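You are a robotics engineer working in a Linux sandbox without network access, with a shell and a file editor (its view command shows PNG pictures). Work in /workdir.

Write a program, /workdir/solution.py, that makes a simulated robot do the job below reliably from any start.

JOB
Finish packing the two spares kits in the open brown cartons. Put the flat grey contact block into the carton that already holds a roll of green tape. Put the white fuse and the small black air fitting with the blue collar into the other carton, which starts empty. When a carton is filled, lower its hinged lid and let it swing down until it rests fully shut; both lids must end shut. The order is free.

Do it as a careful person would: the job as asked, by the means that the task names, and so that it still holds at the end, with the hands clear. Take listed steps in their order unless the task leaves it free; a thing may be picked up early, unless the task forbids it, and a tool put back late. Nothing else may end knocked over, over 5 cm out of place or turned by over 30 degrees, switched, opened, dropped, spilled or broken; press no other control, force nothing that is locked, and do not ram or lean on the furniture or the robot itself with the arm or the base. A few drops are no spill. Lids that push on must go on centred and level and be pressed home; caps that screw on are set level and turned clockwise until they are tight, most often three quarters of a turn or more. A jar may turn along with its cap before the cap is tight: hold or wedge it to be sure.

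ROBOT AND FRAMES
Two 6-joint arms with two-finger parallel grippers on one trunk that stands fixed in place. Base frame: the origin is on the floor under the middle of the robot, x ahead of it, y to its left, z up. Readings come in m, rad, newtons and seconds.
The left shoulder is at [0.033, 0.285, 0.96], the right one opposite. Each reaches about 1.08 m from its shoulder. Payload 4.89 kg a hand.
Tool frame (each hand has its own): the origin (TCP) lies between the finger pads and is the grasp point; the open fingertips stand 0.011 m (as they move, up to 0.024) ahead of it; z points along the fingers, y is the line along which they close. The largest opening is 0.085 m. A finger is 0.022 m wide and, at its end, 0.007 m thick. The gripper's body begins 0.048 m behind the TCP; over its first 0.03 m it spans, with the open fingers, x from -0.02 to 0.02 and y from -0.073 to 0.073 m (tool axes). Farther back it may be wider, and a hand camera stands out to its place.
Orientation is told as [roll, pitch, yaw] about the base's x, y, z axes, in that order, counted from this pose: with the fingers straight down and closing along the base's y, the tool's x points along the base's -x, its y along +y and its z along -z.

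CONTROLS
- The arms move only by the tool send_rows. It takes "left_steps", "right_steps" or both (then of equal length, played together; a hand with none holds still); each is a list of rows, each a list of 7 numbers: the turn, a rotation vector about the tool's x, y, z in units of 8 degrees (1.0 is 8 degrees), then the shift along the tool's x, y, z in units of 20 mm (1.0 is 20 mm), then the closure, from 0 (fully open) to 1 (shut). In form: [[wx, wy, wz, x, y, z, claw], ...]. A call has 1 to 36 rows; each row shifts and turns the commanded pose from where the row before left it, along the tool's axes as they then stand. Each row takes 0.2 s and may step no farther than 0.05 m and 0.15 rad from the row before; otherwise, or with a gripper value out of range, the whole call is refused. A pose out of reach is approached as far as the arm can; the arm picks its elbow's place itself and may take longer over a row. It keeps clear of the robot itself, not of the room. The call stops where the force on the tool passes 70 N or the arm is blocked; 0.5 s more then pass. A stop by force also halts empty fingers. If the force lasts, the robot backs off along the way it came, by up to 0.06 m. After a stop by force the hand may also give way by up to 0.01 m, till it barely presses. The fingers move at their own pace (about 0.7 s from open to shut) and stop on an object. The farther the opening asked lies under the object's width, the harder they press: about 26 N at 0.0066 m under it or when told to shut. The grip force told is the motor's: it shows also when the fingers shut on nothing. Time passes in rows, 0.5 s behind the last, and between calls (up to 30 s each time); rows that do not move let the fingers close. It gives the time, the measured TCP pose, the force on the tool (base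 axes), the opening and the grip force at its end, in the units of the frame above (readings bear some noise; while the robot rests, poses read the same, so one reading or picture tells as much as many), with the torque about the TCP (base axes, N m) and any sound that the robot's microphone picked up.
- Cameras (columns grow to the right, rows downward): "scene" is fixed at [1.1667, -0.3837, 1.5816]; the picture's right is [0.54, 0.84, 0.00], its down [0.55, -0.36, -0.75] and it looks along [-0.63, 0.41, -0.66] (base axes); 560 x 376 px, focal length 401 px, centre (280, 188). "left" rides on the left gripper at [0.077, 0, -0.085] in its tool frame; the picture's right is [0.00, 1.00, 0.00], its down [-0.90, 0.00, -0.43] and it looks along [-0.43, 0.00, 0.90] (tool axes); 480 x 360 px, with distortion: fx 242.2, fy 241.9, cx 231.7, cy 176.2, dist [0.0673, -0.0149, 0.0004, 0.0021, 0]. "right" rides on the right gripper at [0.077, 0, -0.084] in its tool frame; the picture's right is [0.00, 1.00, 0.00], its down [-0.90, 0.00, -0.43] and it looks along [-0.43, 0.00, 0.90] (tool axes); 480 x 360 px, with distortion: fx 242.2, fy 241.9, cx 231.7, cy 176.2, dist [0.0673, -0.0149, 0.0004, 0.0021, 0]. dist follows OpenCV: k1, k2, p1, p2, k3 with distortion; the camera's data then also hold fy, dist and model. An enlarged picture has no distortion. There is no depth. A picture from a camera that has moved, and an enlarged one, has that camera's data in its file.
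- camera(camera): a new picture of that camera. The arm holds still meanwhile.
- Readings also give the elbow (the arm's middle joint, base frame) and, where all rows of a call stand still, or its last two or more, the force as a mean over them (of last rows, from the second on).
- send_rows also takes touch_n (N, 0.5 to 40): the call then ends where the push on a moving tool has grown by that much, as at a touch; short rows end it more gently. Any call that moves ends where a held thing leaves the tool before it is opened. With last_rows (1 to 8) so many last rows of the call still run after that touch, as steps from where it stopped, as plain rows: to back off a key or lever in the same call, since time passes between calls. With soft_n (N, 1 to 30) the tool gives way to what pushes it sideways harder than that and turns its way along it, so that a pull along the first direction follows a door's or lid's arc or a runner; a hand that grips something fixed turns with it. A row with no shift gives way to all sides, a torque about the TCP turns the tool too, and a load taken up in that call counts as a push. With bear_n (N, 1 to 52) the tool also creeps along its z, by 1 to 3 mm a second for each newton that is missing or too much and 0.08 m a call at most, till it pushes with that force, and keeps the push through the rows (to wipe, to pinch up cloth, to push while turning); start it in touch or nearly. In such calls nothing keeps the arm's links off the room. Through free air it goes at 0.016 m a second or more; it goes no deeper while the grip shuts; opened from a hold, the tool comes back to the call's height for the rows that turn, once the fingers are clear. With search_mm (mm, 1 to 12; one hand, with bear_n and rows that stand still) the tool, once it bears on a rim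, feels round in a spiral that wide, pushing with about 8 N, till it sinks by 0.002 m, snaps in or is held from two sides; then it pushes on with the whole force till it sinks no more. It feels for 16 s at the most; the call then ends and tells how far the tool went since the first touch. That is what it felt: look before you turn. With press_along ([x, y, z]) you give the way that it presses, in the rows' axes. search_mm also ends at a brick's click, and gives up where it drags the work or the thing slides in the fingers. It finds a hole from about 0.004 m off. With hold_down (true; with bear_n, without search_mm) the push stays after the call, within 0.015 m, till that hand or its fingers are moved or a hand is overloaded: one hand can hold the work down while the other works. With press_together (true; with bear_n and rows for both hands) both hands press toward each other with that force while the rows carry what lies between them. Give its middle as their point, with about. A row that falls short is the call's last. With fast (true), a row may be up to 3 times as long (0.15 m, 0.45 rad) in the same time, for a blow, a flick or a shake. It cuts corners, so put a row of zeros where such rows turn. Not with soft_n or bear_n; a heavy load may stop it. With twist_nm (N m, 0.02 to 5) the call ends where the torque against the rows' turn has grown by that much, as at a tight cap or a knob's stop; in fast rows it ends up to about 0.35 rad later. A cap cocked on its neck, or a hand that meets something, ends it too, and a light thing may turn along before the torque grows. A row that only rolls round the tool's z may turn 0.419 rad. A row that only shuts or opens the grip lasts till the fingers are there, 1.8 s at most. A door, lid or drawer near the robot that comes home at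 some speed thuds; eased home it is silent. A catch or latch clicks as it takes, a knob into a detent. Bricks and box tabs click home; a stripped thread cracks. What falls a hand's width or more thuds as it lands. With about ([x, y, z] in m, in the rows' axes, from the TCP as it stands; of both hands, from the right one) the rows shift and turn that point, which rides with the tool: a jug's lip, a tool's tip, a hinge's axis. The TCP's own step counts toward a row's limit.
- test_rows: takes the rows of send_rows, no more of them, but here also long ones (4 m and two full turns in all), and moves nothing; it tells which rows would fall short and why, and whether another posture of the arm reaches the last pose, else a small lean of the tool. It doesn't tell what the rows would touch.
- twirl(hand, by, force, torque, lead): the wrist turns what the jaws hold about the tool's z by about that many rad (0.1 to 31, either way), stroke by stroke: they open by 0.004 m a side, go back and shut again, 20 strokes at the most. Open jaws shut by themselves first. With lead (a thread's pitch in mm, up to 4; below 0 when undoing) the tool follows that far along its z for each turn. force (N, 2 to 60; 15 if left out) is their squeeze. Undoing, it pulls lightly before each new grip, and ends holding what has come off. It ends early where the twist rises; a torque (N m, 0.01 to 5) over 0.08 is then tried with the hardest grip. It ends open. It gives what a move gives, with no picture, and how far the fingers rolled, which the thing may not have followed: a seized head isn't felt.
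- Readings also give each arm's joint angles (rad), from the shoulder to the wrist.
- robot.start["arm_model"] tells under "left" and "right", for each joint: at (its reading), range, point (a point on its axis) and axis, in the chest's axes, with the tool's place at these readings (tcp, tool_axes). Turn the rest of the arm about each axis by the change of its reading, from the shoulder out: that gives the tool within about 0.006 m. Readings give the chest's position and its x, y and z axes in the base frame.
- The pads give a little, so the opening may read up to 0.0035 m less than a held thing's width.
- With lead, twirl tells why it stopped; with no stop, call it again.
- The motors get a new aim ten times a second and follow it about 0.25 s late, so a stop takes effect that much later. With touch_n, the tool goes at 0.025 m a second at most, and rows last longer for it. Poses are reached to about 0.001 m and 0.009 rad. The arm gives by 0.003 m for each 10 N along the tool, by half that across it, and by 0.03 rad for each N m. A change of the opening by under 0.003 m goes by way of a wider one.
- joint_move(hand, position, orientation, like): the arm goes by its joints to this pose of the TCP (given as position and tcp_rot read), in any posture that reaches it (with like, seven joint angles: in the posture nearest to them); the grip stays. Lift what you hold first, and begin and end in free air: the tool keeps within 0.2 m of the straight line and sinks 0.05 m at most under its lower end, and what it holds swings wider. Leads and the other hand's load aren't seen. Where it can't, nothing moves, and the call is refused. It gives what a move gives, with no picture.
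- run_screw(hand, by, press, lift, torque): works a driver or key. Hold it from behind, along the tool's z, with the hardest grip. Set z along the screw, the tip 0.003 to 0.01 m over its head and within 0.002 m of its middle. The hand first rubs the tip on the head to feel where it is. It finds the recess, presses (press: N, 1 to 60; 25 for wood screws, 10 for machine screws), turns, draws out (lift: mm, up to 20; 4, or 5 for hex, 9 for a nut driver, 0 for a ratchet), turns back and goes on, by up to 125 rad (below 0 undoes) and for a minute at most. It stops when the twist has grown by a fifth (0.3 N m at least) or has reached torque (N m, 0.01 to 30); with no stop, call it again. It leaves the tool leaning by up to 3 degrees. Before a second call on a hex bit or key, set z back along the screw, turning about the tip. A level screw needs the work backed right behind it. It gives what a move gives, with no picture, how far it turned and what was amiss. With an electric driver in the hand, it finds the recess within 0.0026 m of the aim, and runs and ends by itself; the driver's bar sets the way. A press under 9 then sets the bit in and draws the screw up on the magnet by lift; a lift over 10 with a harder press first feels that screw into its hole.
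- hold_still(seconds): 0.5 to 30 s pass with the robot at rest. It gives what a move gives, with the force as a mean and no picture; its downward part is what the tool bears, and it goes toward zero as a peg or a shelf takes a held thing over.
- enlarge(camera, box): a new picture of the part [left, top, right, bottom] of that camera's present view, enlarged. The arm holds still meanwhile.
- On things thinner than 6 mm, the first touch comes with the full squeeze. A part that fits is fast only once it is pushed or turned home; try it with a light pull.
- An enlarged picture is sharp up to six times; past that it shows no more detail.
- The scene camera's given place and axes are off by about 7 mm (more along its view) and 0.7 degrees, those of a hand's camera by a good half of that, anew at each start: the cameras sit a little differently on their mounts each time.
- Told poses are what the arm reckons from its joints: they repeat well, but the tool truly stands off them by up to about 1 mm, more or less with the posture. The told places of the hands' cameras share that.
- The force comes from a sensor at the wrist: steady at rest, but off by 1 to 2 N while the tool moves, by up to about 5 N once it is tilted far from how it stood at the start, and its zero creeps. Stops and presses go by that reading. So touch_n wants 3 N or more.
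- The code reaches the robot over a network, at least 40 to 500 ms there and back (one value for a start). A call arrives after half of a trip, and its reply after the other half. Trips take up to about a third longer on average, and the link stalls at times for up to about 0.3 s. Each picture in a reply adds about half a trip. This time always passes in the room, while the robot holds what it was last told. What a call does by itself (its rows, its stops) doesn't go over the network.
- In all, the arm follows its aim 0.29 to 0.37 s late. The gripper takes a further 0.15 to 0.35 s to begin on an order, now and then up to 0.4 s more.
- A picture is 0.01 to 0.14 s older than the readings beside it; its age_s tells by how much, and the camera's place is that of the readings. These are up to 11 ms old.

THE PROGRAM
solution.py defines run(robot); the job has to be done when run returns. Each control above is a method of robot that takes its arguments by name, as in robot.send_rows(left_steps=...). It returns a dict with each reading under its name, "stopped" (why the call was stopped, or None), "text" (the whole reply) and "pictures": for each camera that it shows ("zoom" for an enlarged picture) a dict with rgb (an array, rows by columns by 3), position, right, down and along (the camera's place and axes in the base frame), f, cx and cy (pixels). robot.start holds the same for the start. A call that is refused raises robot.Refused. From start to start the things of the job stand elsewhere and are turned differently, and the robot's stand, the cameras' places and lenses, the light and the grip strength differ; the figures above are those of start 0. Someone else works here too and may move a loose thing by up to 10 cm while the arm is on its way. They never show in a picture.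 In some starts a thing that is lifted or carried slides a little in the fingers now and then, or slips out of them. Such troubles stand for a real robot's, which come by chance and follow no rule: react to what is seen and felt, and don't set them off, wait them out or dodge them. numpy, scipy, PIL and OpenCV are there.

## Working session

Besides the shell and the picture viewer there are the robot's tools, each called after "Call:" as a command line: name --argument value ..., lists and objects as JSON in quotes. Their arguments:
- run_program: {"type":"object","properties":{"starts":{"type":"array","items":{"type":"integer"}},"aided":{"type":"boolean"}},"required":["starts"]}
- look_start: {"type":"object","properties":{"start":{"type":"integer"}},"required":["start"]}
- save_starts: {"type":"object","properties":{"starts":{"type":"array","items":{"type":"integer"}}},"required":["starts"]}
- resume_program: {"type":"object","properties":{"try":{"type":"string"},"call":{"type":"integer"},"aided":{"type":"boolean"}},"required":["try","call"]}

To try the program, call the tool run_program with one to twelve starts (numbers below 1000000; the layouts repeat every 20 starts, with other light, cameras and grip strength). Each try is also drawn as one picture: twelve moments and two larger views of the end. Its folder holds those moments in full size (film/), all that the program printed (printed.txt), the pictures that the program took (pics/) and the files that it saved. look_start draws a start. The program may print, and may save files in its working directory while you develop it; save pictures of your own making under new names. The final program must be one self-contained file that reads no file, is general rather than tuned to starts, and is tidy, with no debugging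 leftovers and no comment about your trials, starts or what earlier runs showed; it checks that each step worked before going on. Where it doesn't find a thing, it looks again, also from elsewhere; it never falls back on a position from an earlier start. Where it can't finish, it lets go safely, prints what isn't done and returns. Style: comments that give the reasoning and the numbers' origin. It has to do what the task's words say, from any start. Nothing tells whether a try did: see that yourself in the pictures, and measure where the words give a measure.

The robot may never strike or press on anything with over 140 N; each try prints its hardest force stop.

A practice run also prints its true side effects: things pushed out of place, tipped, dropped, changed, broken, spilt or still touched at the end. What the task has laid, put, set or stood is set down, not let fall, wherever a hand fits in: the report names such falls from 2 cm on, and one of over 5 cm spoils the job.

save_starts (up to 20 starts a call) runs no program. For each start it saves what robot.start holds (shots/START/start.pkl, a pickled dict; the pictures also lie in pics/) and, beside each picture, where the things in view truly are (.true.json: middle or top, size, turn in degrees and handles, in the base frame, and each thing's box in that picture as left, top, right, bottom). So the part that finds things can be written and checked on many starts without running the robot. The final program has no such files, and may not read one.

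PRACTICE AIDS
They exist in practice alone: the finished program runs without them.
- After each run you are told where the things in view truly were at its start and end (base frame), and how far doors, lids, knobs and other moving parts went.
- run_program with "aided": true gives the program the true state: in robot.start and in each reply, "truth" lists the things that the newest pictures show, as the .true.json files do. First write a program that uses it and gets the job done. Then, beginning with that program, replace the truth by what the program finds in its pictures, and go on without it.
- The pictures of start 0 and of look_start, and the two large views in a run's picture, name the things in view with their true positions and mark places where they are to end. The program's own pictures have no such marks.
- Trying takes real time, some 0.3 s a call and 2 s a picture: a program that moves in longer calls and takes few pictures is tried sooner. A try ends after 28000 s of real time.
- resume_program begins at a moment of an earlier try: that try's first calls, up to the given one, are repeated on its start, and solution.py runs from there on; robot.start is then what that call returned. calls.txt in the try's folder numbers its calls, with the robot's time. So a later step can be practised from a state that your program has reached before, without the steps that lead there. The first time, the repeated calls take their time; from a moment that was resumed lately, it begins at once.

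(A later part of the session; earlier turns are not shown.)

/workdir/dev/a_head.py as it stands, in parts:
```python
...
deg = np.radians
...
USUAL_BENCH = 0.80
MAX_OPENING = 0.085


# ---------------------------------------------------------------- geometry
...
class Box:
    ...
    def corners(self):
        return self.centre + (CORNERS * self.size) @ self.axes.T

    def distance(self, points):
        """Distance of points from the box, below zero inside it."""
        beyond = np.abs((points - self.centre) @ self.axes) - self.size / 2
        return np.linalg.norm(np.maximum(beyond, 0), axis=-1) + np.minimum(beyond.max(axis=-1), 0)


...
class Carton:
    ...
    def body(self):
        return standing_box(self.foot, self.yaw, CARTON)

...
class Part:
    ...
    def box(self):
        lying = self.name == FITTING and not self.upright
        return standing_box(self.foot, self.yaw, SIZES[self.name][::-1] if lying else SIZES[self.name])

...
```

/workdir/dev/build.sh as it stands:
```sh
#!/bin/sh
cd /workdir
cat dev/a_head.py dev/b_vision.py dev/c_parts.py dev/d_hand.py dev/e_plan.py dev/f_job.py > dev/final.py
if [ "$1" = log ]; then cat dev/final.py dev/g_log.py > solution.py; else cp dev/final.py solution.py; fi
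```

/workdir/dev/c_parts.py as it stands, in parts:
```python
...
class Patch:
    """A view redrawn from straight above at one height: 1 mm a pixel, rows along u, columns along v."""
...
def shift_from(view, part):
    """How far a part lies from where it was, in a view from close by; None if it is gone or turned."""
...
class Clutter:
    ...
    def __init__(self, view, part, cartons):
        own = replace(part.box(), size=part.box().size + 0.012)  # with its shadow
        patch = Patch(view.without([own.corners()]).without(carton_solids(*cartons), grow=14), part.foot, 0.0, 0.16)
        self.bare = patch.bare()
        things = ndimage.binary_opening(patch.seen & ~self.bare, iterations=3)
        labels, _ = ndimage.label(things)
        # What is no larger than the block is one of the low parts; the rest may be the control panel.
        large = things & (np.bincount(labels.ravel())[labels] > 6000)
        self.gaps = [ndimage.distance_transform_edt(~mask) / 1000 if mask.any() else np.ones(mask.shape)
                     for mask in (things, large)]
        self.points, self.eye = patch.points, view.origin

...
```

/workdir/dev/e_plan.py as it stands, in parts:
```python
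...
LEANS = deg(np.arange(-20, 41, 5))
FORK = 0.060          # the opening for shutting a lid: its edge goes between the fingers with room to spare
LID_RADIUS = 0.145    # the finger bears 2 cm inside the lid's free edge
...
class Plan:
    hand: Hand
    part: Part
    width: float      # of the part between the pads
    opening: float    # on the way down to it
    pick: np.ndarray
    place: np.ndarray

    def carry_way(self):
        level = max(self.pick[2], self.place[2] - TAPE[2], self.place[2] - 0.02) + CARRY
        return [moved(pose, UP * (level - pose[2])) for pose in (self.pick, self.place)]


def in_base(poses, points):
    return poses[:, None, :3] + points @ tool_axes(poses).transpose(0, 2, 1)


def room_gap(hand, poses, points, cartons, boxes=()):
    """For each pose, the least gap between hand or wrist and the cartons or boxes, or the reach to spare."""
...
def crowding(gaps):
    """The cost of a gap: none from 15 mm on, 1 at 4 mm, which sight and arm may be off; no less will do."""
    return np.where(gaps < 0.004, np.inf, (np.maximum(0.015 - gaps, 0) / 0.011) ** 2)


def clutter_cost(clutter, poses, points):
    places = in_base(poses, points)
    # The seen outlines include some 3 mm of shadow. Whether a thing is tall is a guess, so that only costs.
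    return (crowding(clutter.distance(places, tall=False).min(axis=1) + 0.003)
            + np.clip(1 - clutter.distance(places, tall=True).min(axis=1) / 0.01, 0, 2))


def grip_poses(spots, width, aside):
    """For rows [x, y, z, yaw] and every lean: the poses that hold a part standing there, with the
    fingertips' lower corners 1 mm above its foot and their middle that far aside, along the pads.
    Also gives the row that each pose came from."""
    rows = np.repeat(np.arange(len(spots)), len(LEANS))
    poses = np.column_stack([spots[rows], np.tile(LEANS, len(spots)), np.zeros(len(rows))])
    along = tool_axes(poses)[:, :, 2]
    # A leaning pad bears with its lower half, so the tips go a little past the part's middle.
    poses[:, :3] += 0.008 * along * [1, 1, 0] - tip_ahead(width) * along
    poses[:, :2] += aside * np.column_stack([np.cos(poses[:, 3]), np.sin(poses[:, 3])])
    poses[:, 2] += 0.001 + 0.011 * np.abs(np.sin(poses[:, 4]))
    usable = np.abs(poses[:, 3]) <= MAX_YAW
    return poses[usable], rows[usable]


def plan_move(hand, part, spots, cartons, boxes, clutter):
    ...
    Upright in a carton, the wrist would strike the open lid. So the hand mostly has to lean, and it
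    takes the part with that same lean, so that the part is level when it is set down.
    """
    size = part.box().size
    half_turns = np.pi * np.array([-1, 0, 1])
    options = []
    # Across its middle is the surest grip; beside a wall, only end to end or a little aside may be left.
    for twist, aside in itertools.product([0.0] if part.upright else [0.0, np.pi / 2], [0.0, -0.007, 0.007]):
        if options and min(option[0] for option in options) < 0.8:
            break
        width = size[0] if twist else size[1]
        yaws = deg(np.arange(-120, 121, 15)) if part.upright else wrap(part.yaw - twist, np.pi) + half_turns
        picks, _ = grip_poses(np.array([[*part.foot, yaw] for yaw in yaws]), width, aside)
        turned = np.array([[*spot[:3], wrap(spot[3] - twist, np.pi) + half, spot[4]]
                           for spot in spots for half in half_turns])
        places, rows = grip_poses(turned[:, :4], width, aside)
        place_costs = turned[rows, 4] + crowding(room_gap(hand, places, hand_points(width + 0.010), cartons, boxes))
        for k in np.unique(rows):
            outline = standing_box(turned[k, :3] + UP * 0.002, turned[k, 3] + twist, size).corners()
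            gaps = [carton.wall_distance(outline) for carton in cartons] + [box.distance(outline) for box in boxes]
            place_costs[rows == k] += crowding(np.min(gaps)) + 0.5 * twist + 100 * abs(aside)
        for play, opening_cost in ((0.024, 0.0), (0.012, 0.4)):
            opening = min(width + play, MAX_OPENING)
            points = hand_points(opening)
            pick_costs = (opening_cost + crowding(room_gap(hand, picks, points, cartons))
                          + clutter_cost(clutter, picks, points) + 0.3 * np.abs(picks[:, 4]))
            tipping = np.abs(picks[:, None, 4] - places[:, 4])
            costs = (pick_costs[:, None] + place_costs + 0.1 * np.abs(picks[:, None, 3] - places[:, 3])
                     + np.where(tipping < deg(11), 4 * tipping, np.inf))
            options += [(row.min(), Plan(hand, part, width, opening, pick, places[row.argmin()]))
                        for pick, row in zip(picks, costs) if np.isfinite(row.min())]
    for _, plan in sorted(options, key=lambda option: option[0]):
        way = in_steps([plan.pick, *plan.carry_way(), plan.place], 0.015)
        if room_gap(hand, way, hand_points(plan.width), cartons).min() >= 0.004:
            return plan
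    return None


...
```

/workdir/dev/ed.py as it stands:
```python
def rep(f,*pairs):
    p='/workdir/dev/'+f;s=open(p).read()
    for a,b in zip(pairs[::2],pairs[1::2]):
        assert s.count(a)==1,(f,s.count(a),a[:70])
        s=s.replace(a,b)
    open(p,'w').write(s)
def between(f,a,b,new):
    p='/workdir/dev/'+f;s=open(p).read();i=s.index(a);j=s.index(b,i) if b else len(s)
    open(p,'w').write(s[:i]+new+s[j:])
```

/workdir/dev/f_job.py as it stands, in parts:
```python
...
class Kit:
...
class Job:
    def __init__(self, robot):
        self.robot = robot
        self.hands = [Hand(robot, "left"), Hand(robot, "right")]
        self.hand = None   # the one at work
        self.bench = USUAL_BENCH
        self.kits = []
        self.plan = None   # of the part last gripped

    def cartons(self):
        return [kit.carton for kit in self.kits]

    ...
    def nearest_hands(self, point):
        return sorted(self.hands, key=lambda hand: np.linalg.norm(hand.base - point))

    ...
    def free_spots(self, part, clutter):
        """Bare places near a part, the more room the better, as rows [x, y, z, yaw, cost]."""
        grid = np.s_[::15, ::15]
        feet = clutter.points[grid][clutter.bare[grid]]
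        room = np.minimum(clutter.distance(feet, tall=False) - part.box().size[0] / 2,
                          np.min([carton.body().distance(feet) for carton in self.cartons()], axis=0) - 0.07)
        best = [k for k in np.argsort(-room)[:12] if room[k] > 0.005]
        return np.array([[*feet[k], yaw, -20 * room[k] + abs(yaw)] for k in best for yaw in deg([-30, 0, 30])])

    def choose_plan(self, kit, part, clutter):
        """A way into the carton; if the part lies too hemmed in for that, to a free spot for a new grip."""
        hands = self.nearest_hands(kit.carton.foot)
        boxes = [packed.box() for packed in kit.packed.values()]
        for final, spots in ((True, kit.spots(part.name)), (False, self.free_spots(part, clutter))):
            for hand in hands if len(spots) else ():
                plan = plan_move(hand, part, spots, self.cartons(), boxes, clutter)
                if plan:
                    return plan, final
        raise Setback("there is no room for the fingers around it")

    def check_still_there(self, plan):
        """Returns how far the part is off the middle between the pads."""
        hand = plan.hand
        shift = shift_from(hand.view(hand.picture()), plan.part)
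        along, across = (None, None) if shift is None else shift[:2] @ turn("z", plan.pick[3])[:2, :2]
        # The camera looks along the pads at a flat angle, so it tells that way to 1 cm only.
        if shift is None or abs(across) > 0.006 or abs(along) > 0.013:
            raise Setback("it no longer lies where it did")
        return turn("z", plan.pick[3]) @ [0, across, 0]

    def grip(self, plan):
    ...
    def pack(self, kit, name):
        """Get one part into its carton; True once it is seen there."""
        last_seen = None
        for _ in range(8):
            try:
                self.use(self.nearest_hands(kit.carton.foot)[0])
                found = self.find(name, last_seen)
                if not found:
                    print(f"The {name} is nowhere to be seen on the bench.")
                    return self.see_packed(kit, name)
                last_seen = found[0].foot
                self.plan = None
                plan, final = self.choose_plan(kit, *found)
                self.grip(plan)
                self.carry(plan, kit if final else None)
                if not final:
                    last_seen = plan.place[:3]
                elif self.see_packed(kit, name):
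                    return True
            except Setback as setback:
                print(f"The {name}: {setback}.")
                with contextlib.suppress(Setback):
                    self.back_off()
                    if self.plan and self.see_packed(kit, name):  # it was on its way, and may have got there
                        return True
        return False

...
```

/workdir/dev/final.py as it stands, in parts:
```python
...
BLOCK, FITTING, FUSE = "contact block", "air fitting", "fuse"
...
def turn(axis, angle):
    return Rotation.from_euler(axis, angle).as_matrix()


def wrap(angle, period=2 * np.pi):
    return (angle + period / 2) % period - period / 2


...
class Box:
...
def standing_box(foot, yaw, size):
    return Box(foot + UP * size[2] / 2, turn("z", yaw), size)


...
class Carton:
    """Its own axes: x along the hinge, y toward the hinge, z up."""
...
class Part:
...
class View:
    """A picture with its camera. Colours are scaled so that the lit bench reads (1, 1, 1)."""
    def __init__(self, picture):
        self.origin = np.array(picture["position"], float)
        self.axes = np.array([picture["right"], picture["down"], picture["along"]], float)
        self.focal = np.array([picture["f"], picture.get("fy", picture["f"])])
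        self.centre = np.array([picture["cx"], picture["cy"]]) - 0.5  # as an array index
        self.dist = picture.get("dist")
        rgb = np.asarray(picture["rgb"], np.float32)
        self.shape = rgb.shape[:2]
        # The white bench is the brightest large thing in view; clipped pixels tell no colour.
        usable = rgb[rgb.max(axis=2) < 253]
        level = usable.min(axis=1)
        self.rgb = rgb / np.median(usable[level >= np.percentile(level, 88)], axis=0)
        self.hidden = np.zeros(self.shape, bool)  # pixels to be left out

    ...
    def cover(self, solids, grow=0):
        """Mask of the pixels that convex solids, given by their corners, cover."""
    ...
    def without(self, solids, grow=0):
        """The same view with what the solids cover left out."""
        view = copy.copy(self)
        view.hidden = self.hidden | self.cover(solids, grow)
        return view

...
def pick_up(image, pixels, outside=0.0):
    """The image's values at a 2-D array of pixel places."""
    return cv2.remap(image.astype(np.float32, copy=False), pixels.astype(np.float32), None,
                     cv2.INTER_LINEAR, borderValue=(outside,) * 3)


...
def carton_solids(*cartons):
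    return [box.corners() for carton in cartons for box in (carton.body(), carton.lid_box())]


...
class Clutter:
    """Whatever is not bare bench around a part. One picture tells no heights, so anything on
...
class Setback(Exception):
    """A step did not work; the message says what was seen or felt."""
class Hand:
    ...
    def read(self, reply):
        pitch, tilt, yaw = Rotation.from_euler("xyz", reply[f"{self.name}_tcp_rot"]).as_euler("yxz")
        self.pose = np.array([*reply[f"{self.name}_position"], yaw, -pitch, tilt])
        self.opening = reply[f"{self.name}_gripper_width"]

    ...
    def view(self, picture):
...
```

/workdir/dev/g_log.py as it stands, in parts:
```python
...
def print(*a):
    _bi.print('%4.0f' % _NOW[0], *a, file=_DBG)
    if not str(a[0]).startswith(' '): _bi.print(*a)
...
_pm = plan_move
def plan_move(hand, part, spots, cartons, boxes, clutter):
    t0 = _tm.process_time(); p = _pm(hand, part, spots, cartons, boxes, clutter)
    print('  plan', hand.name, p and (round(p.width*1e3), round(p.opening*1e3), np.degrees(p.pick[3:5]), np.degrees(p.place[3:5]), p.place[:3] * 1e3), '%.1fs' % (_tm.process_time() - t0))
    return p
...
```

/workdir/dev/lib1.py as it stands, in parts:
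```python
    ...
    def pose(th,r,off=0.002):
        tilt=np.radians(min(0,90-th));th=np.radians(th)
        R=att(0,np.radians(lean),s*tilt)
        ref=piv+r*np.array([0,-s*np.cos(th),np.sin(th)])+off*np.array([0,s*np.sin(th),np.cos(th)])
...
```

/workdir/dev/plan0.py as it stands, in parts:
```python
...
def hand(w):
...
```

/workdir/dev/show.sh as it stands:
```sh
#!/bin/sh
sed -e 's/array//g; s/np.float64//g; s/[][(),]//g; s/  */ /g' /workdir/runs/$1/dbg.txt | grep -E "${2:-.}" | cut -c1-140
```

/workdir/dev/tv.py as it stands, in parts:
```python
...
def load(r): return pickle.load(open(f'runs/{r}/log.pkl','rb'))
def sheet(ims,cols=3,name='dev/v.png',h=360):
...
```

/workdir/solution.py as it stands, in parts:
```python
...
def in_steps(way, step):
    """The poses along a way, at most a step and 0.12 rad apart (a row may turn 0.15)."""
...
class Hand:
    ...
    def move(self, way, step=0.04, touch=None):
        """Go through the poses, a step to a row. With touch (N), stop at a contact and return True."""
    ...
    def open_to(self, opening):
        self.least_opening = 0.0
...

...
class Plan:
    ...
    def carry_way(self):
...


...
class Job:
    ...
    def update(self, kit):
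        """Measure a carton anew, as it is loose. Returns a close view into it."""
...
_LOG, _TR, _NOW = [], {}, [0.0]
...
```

View /workdir/dev/v.png

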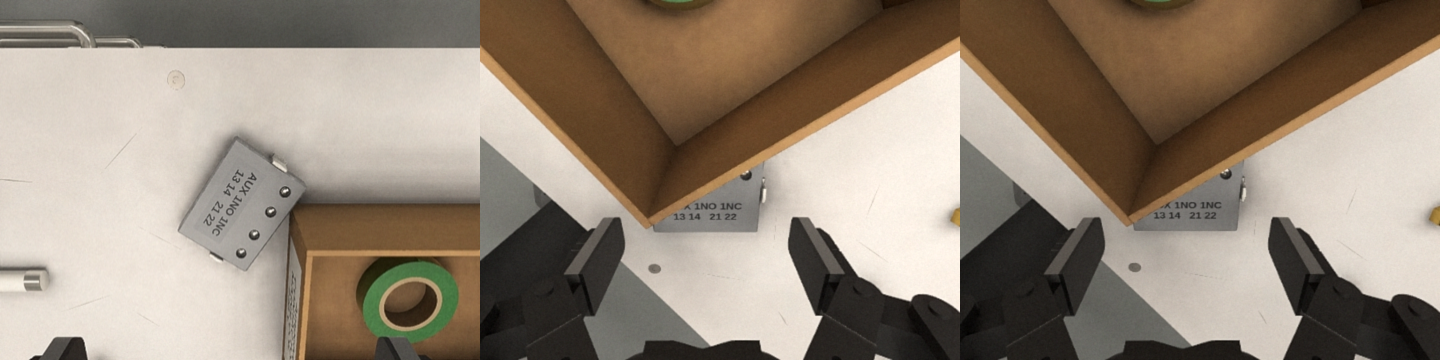

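```bash
cd /workdir; for r in runs/009* runs/01[01]*; do dev/show.sh $(basename $r) 'shift None' | head -1 | sed "s/^/$(basename $r) /"; done; dev/show.sh 011_start59 | sed -n '3,22p'; dev/show.sh 011_start60 | sed -n '3,28p'
```

```text
009_start22  91 #14 shift None true -84.8 8.7 sc 0
009_start27  30 #6 shift None true 55.5 27.2 sc 14.0
010_start45  25 #6 shift None true -55.8 -39.3 sc 4.0
010_start48  33 #7 shift None true -47.9 -76.4 sc 1.0
010_start51  24 #6 shift None true 51.9 28.4 sc 3.0
011_start52  87 #15 shift None true -74.5 9.5 sc 0
011_start54  27 #6 shift None true -33.7 59.9 sc 0.0
011_start58  151 #25 shift None true -70.6 -0.4 sc -4.0
011_start60  153 #23 shift None true -61.1 32.9 sc 0
 17 #4 find conta 0.19 740.5 -20.4 799.5 0 False err 0.5 -0.4 -0.5 0 0 sc 72.0
 22 #5 find conta 0.11 740.5 -20.4 799.5 0 False err 0.5 -0.4 -0.5 0 0 sc 69.0
 22 plan left 52 76 -0.5 15. 0.1 15. 768.2 149.1 845.4 0.1s
 29 #6 shift 0. 0. true -0.5 0.4 sc 67.0
 35 touch 0.3 w 76.5
 36 #7 shift -0.6 0.7 true -0.5 0.4 sc 68.0
 42 STOP stopped in row 11 left hand: the held thing left the tool; the commanded pose is now the measured one
 42 The contact block: it slipped out of the fingers.
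 46 #8 carton 769.8 148.8 799.8 360.1 109.9 0.99
 49 #10 find conta 0.11 739.5 -20.4 799.8 -1 False err 0.5 -0.4 -0.2 0 0 sc 75.0
 49 plan left 52 76 -1. 15. 0.1 15. 767.4 148.9 845.7 0.1s
 56 #11 shift 0. 0.6 true -0.5 0.4 sc 68.0
 63 touch -0.1 w 75.9
 64 #12 shift -0. 0. true -0.6 -0.1 sc 68.0
 71 #13 carton 769.9 149.9 801. 359.9 102.4 0.91
 78 touch 6.4 w 51.9
 83 #14 carton 770.2 148.7 799.9 360.1 110. 0.99
 86 #16 carton 770.5 147.6 800.1 360.1 110.1 1.0
 108 touch -1.4 w 60.3
 112 #17 carton 770. 148.4 800.4 360.1 -1.5 1.0
 16 #4 find conta 0.19 642.7 29.4 799. -1 False err 2.7 -0.6 -1. -1 0 sc 86.0
 20 #5 find conta 0.11 641.6 29.2 799. 0 False err 1.6 -0.8 -1. 0 0 sc 73.0
 20 plan left 52 76 -0.4 15. -0. 15. 670. 198.6 844.9 0.1s
 25 #6 shift -0.7 0. true -1.6 0.8 sc 69.0
 31 touch 1.2 w 76.5
 32 #7 shift -2. 0. true -1.6 0.8 sc 69.0
 37 STOP stopped in row 15 left hand: the held thing left the tool; the commanded pose is now the measured one
 37 TEXT heard: thud
 37 The contact block: it slipped out of the fingers.
 40 #8 carton 672. 198.4 799.7 359.9 110.2 0.99
 42 #10 find conta 0.11 645.1 47.9 800.2 -1 False err 1.1 -0.1 0.2 -1 0 sc 67.0
 42 plan left None 1.6s
 42 plan right None 1.1s
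 42 plan left 76 85 -90.5 0. -90. 0. 545.1 -52.1 815.6 0.3s
 54 #11 shift -0. -3. true -1.1 0.1 sc 76.0
 59 touch -0.4 w 85.2
 60 #12 shift -0.1 -2.1 true -1.1 0.1 sc 52.0
 73 touch 3.3 w 72.0
 79 #13 find conta 0.11 547.3 -53.1 799.8 -1 False err 2.3 -1.1 -0.2 -1 0 sc 40.0
 79 plan left 52 76 -1. -20. -0.1 -20. 677.5 199. 846. 0.1s
 86 #14 shift 0. 1. true -2.3 1.1 sc 72.0
 91 touch -0.0 w 76.8
 92 #15 shift -1. 0. true -2.3 0.1 sc 81.0
 100 #16 carton 670.3 198.9 800.2 359.7 107.8 1.0
 106 touch 6.5 w 51.9
 111 #17 carton 672.1 198.3 800. 360. 110. 0.99
```

```bash
cd /workdir; cat > dev/t1.py <<'E'
exec(open('dev/tv.py').read())
L=load('011_start60');M=load('011_start59')
for l in (L[16],L[17],L[18],M[13],M[15]):
    t=l['truth'][BLOCK];print({k:t[k] for k in ('centre','yaw','tilt','foot_top_z')},l['pose'][:3]*1e3,l['truth']['insulating tape']['centre'])
sheet([L[k]['pic']['rgb'] for k in (10,13,18)])
E
python3 dev/t1.py
```

```text
{'centre': [0.671, 0.2, 0.901], 'yaw': -90.0, 'tilt': 3, 'foot_top_z': [0.891, 0.91]} [677.9 199.2 922.3] [0.67, 0.2, 0.812]
{'centre': [0.67, 0.2, 0.83], 'yaw': -90.0, 'tilt': 0, 'foot_top_z': [0.822, 0.838]} [ 673.4  197.7 1129.3] [0.67, 0.2, 0.812]
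{'centre': [0.67, 0.2, 0.83], 'yaw': -90.0, 'tilt': 0, 'foot_top_z': [0.822, 0.838]} [ 673.4  197.7 1129.3] [0.67, 0.2, 0.812]
{'centre': [0.771, 0.148, 0.904], 'yaw': -90.0, 'tilt': 1, 'foot_top_z': [0.895, 0.912]} [767.3 148.3 921.3] [0.77, 0.15, 0.812]
{'centre': [0.771, 0.148, 0.83], 'yaw': -90.0, 'tilt': 0, 'foot_top_z': [0.822, 0.838]} [ 770.3  147.7 1129.2] [0.77, 0.15, 0.812]
```

View /workdir/dev/v.png

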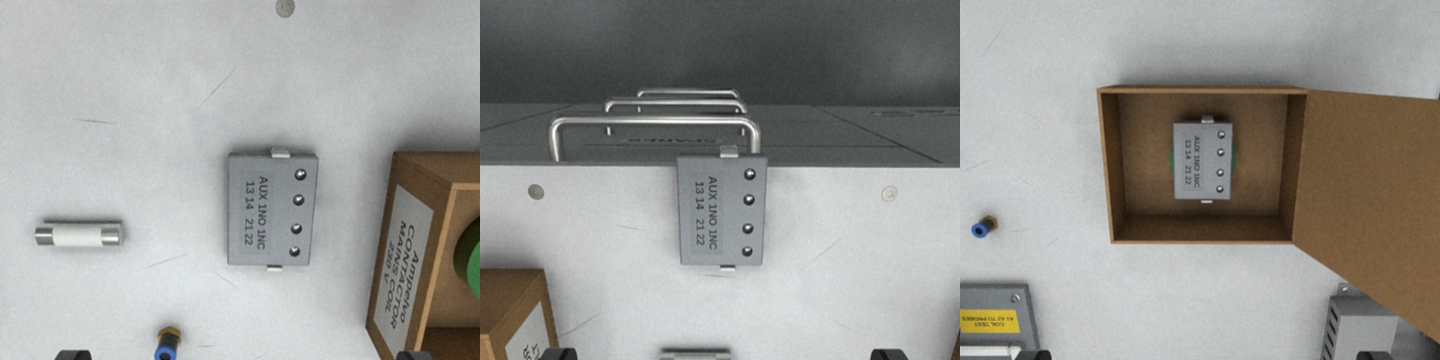

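```bash
cd /workdir; python3 - <<'E'
exec(open('dev/ed.py').read())
rep('c_parts.py','''        patch = Patch(view.without([own.corners()]).without(carton_solids(*cartons), grow=14), part.foot, 0.0, 0.16)
        self.bare = patch.bare()
        things = ndimage.binary_opening(patch.seen & ~self.bare, iterations=3)
''','''        patch = Patch(view.without(carton_solids(*cartons), grow=14), part.foot, 0.0, 0.16)
        bare = patch.bare() | (pick_up(view.cover([own.corners()], grow=3), patch.pixels) > 0)
        things = ndimage.binary_opening(patch.seen & ~bare, iterations=3)
        # Room to set something down ends where the view does: the bench may end there too.
        self.room = ndimage.distance_transform_edt(ndimage.binary_erosion(patch.seen & ~things)) / 1000
''')
rep('f_job.py','''        grid = np.s_[::15, ::15]
        feet = clutter.points[grid][clutter.bare[grid]]
        room = np.minimum(clutter.distance(feet, tall=False) - part.box().size[0] / 2,
''','''        feet = clutter.points[::10, ::10].reshape(-1, 3)
        room = np.minimum(clutter.room[::10, ::10].ravel() - part.box().size[0] / 2,
''','''plan_move(hand, part, spots, self.cartons(), boxes, clutter)''','''plan_move(hand, part, spots, self.cartons(), boxes, clutter, self.failed)''',
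'''        self.plan = None   # of the part last gripped
''','''        self.plan = None   # of the part last gripped
        self.failed = []   # the poses at which a grip came to nothing
''','''        hand = plan.hand
        shift = shift_from(''','''        hand = plan.hand
        if out_of_sight(hand.pose[None], plan.part, self.cartons())[0]:
            return np.zeros(3)  # touch and the fingers' opening have to tell
        shift = shift_from(''','''abs(across) > 0.006''','''abs(across) > 0.009''',
'''                self.grip(plan)
''','''                self.failed.append(plan.pick)
                self.grip(plan)
                self.failed.pop()
''')
rep('e_plan.py','''def grip_poses(''','''def out_of_sight(poses, part, cartons):
    """For each pose, whether a carton hides some of a part from the hand's camera."""
    sight_lines = np.linspace(part.box().corners(), in_base(poses, LENS[None]), 20)
    return np.min([carton.body().distance(sight_lines) for carton in cartons], axis=(0, 1, 3)) < -0.002


def times_failed(poses, failed):
    """For each pose, how many of the failed ones lie within 2 cm and 20 degrees of yaw."""
    apart = poses[:, None] - np.reshape(failed, (-1, 6))
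    return np.sum((np.linalg.norm(apart[..., :2], axis=-1) < 0.02) & (np.abs(apart[..., 3]) < deg(20)), axis=1)


def grip_poses(''','''def plan_move(hand, part, spots, cartons, boxes, clutter):''','''def plan_move(hand, part, spots, cartons, boxes, clutter, failed):''',
'''        for play, opening_cost in''','''        doubts = 0.3 * np.abs(picks[:, 4]) + 0.5 * out_of_sight(picks, part, cartons) + times_failed(picks, failed)
        for play, opening_cost in''','''            pick_costs = (opening_cost + crowding(room_gap(hand, picks, points, cartons))
                          + clutter_cost(clutter, picks, points) + 0.3 * np.abs(picks[:, 4]))
''','''            pick_costs = (doubts + opening_cost + crowding(room_gap(hand, picks, points, cartons))
                          + clutter_cost(clutter, picks, points))
''')
rep('a_head.py','''MAX_OPENING = 0.085
''','''MAX_OPENING = 0.085
LENS = np.array([0.077, 0.0, -0.085])  # a hand's camera, in its tool frame
''')
rep('g_log.py','''def plan_move(hand, part, spots, cartons, boxes, clutter):
    t0 = _tm.process_time(); p = _pm(hand, part, spots, cartons, boxes, clutter)''','''def plan_move(hand, *a):
    t0 = _tm.process_time(); p = _pm(hand, *a)''')
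E
dev/build.sh log; head -c 2500 dev/t9.py; grep -l plan_move dev/t*.py
```

```text
exec(open('dev/tv.py').read())
from PIL import Image
fs=sorted(glob.glob('runs/007_start20/pics/*zoom*.json'));ims=[]
for f in fs[:24]:
    p=json.load(open(f));p['rgb']=np.array(Image.open(f[:-5]+'.png').convert('RGB'));v=View(p)
    c=v.on_level(np.array(v.shape[::-1])/2,.8);v=v.without(carton_solids(*tcart(truth(0))),6)
    r=[match_shape(v,n,c,.13,deg(np.arange(0,180,15))) for n in(BLOCK,FUSE)];q=find_fitting(v,c,.15)
    print(f[-13:-10],*['%.2f %s'%(s,p.foot[:2]) for s,p in r],q and q.foot,end=' | ')
```

```bash
cd /workdir; cat > dev/t2.py <<'E'
exec(open('dev/tv.py').read())
rng=np.random.default_rng(int(sys.argv[1]));L=load('011_start60');zp=L[10]
def mkhand(n):
    h=Hand.__new__(Hand);h.name=n;h.side=1 if n=='left' else -1;h.base=np.array([.06,h.side*.42,.96]);return h
def synth(at,solids,edge):
    p=dict(zp['pic']);p['position']=np.array(p['position'])+np.append(at[:2]-zp['foot'][:2],0)
    p['rgb']=np.full_like(np.asarray(p['rgb']),220);v=View(p);im=p['rgb'].copy()
    im[v.cover([Box(np.array([edge-.1,0,.8]),np.eye(3),np.array([.2,1.2,0])).corners()])]=60
    for s in solids: im[v.cover([s],2)]=70
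    p['rgb']=im;return View(p)
from collections import Counter
C=Counter();t0=time.time()
while time.time()-t0<240:
    cx=rng.choice([.57,.62,.67,.72,.77]);cy=rng.choice([.1,.15,.2,.25,.3]);o=np.array([cx,cy,.8])
    j=Job.__new__(Job);j.hands=[mkhand('left'),mkhand('right')];j.failed=[]
    j.kits=[Kit(Carton(o,0,deg(110)),o+[0,0,.022]),Kit(Carton(o+[-.02,-.45,0],np.pi,deg(110)),None)]
    P={BLOCK:Part(BLOCK,o+[-.03,-.17,0],0),FITTING:Part(FITTING,o+[.07,-.22,0],0,True),FUSE:Part(FUSE,o+[-.01,-.27,0],-np.pi/2)}
    k=rng.integers(3);n=list(P)[k];others=[p.box() for p in list(P.values())[k+1:]]
    others+=[standing_box(o+[.19,-.5,0],0,np.array([.15,.27,.05])),standing_box(o+[.23,-.2,0],0,np.array([.2,.2,.04]))]
    kit=j.kits[k>0]
    if n==FUSE: kit.packed[FITTING]=Part(FITTING,kit.carton.foot+[.033,0,.003],0,True)
    a=rng.uniform(0,7);p=P[n];p.foot=p.foot+rng.uniform(.04,.13)*np.array([np.cos(a),np.sin(a),0]);p.yaw=wrap(p.yaw+rng.uniform(-1.6,1.6),np.pi)
    if n==FITTING and rng.random()<.5: p.upright=False
    b=p.box();g=np.linspace(-.5,.5,9);pts=b.centre+(np.array(list(itertools.product(g,g,[0])))*b.size)@b.axes.T
    gap=min(x.distance(pts).min() for x in others+[c.body() for c in j.cartons()])
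    if gap<0 or p.foot[0]<cx-.13: continue
    res=''
    for it in range(3):
        v=synth(p.foot,[x.corners() for x in others]+carton_solids(*j.cartons())+[p.box().corners()],cx-.15)
        try: plan,final=j.choose_plan(kit,p,Clutter(v,p,j.cartons()))
        except Setback: res+='X';break
        res+='F' if final else 'r'
        if final: break
        tw=wrap(p.yaw-plan.pick[3]);d=turn('z',plan.place[3]-plan.pick[3])@(p.foot-plan.pick[:3])
        p=replace(p,foot=np.append((plan.place[:3]+d)[:2],.8),yaw=wrap(plan.place[3]+tw,np.pi))
    C[n[:5],p.upright,res]+=1
    if res[-1]!='F': print(n[:5],p.upright,res,cx,cy,(p.foot-o)[:2]*1e3,round(np.degrees(p.yaw)),'gap %.0f'%(gap*1e3),'wall %.0f'%(1e3*min(c.body().distance(pts).min() for c in j.cartons())))
print(sorted(C.items()))
E
export OMP_NUM_THREADS=1 OPENBLAS_NUM_THREADS=1; python3 dev/t2.py 1 > /tmp/a.txt & python3 dev/t2.py 2 > /tmp/b.txt; wait; cat /tmp/a.txt /tmp/b.txt | sort | cut -c1-400 | head -60
```

```text
Traceback (most recent call last):
  File "/workdir/dev/t2.py", line 20, in <module>
    kit=j.kits[k>0]
        ~~~~~~^^^^^
TypeError: list indices must be integers or slices, not numpy.bool
Traceback (most recent call last):
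  File "/workdir/dev/t2.py", line 20, in <module>
    kit=j.kits[k>0]
        ~~~~~~^^^^^
TypeError: list indices must be integers or slices, not numpy.bool
```

```bash
cd /workdir; sed -i 's/k=rng.integers(3)/k=int(rng.integers(3))/' dev/t2.py; export OMP_NUM_THREADS=1 OPENBLAS_NUM_THREADS=1; python3 dev/t2.py 1 > /tmp/a.txt & python3 dev/t2.py 2 > /tmp/b.txt; wait; cat /tmp/a.txt /tmp/b.txt | sort | cut -c1-400 | head -60
```

```text
[(('air f', False, 'F'), 13), (('air f', False, 'X'), 1), (('air f', True, 'F'), 13), (('air f', True, 'X'), 2), (('conta', False, 'F'), 17), (('conta', False, 'rF'), 3), (('fuse', False, 'F'), 57)]
[(('air f', False, 'F'), 15), (('air f', True, 'F'), 19), (('conta', False, 'F'), 15), (('conta', False, 'X'), 1), (('conta', False, 'rF'), 4), (('fuse', False, 'F'), 41), (('fuse', False, 'X'), 2)]
air f False X 0.67 0.1 [ 115.09 -158.48] -54 gap 1 wall 83
air f True X 0.57 0.2 [ 117.52 -207.19] 4 gap 3 wall 127
air f True X 0.72 0.25 [ 117.17 -184.73] -90 gap 4 wall 106
conta False X 0.57 0.1 [-127.88 -108.27] 35 gap 32 wall 32
fuse False X 0.57 0.3 [ 105.43 -212.62] 43 gap 1 wall 124
fuse False X 0.67 0.15 [ 102.39 -254.18] 61 gap 9 wall 105
```

```bash
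cd /workdir; python3 - <<'E'
exec(open('dev/ed.py').read())
rep('c_parts.py','''        self.gaps = [ndimage.distance_transform_edt(~mask) / 1000 if mask.any() else np.ones(mask.shape)
                     for mask in (things, large)]
''','''        self.gaps = [(ndimage.distance_transform_edt(~mask) - ndimage.distance_transform_edt(mask)) / 1000
                     if mask.any() else np.ones(mask.shape) for mask in (things, large)]
''')
between('e_plan.py','def clutter_cost','def out_of_sight','''def clutter_cost(clutter, poses, points):
    """Heights in the clutter are guesses and the hand feels its way down, so nothing is ruled out here."""
    places = in_base(poses, points)
    low = clutter.distance(places, tall=False).min(axis=1) + 0.003  # the seen outlines include 3 mm of shadow
    return (np.minimum(crowding(low), RISKY + 1000 * np.abs(low - 0.004))
            + np.clip(1 - clutter.distance(places, tall=True).min(axis=1) / 0.01, 0, 2))


''')
rep('e_plan.py','''FORK = 0.060 ''','''RISKY = 8.0           # more than any plan costs that keeps clear of all that is seen
FORK = 0.060 ''','''    place: np.ndarray

''','''    place: np.ndarray
    cost: float

''','''        if options and min(option[0] for option in options) < 0.8:''','''        if any(plan.cost < 0.8 for plan in options):''',
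'''            options += [(row.min(), Plan(hand, part, width, opening, pick, places[row.argmin()]))
''','''            options += [Plan(hand, part, width, opening, pick, places[row.argmin()], row.min())
''','''    for _, plan in sorted(options, key=lambda option: option[0]):''','''    for plan in sorted(options, key=lambda plan: plan.cost):''')
between('f_job.py','    def choose_plan','    def check_still_there','''    def choose_plan(self, kit, part, clutter):
        """A plan and whether it ends in the carton: a part that lies hemmed in goes to a free spot first."""
        boxes = [packed.box() for packed in kit.packed.values()]
        last_resorts = []
        for final, spots in ((True, kit.spots(part.name)), (False, self.free_spots(part, clutter))):
            for hand in self.nearest_hands(kit.carton.foot) if len(spots) else ():
                plan = plan_move(hand, part, spots, self.cartons(), boxes, clutter, self.failed)
                if plan and plan.cost < RISKY:
                    return plan, final
                if plan:
                    last_resorts.append((plan, final))
        if not last_resorts:
            raise Setback("there is no room for the fingers around it")
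        return min(last_resorts, key=lambda choice: choice[0].cost)

''')
E
dev/build.sh log
sed -i "s/res+='F' if final else 'r'/res+=('!' if plan.cost>RISKY else '')+('F' if final else 'r')\n        if plan.cost>RISKY: print('risky',n[:5],round(plan.cost,1),'gap %.0f'%(gap*1e3),'true clearance %.1f'%(1e3*min(x.distance(in_base(plan.pick[None],hand_points(plan.opening))).min() for x in others)))/; s/if gap<0 or/if gap<0 or (gap>.015 and rng.random()<.85) or/" dev/t2.py
export OMP_NUM_THREADS=1 OPENBLAS_NUM_THREADS=1; python3 dev/t2.py 1 > /tmp/a.txt & python3 dev/t2.py 2 > /tmp/b.txt; wait; cat /tmp/a.txt /tmp/b.txt | sort | cut -c1-600 | head -60
```

```text
[(('air f', False, '!rF'), 3), (('air f', False, 'F'), 11), (('air f', True, 'F'), 19), (('conta', False, '!rF'), 1), (('conta', False, 'F'), 15), (('conta', False, 'rF'), 7), (('fuse', False, '!rF'), 2), (('fuse', False, 'F'), 24)]
[(('air f', False, 'F'), 15), (('air f', True, 'F'), 15), (('conta', False, '!rF'), 3), (('conta', False, 'F'), 31), (('conta', False, 'rF'), 8), (('fuse', False, '!rF'), 1), (('fuse', False, 'F'), 22), (('fuse', False, 'X'), 2)]
fuse False X 0.57 0.3 [  -4.81 -345.07] 33 gap 5 wall 5
fuse False X 0.77 0.2 [ -15.3  -346.62] -23 gap 7 wall 7
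risky air f 11.9 gap 6 true clearance 8.3
risky air f 13.6 gap 0 true clearance 5.5
risky air f 14.2 gap 11 true clearance 7.4
risky conta 11.6 gap 4 true clearance 1.6
risky conta 13.8 gap 0 true clearance 8.0
risky conta 15.1 gap 9 true clearance 6.2
risky conta 21.4 gap 10 true clearance 99.7
risky fuse 13.1 gap 0 true clearance 9.7
risky fuse 16.5 gap 9 true clearance -3.2
risky fuse 16.9 gap 2 true clearance -2.7
```

```bash
cd /workdir; cat > dev/h_drop.py <<'E'

# ---- development only: let each part fall once near the carton's wall
_carry = Job.carry; _DONE = set()
def _c(self, plan, kit):
    n = plan.part.name
    if kit is None or n in _DONE: return _carry(self, plan, kit)
    _DONE.add(n)
    rng = np.random.default_rng(int(abs(self.robot.start['pictures']['scene']['rgb'].astype(int).sum())) + len(_DONE))
    a, b = plan.carry_way(); way = in_steps([a, b], 0.002)
    at = np.array([plan.part.foot[:2] + (w - plan.pick)[:2] for w in way])
    d = np.abs(at[:, 1] - kit.carton.foot[1]) - 0.080
    want = rng.uniform(*{BLOCK: (-0.008, 0.026), FUSE: (-0.003, 0.03), FITTING: (-0.003, 0.02)}[n])
    plan.hand.move([a, way[np.abs(d - want).argmin()]], step=0.025)
    plan.hand.open_to(plan.hand.opening + 0.008)
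    print('  DROP', n, round(want * 1e3))
    raise Setback('test drop')
Job.carry = _c
_hv = Hand.view
def _hv2(self, picture):
    v = _hv(self, picture)
    s = {n: (t['centre'], t['yaw'], t['tilt']) for n, t in _TR.items() if n in _DONE}
    for n in s:
        if _LAST.get(n) != s[n] and s[n][0][2] < 0.85: print('  TRUE', n[:5], s[n])
    _LAST.update(s); return v
_LAST = {}
Hand.view = _hv2
E
dev/build.sh log; cat dev/h_drop.py >> solution.py
```

```text
(no output)
```

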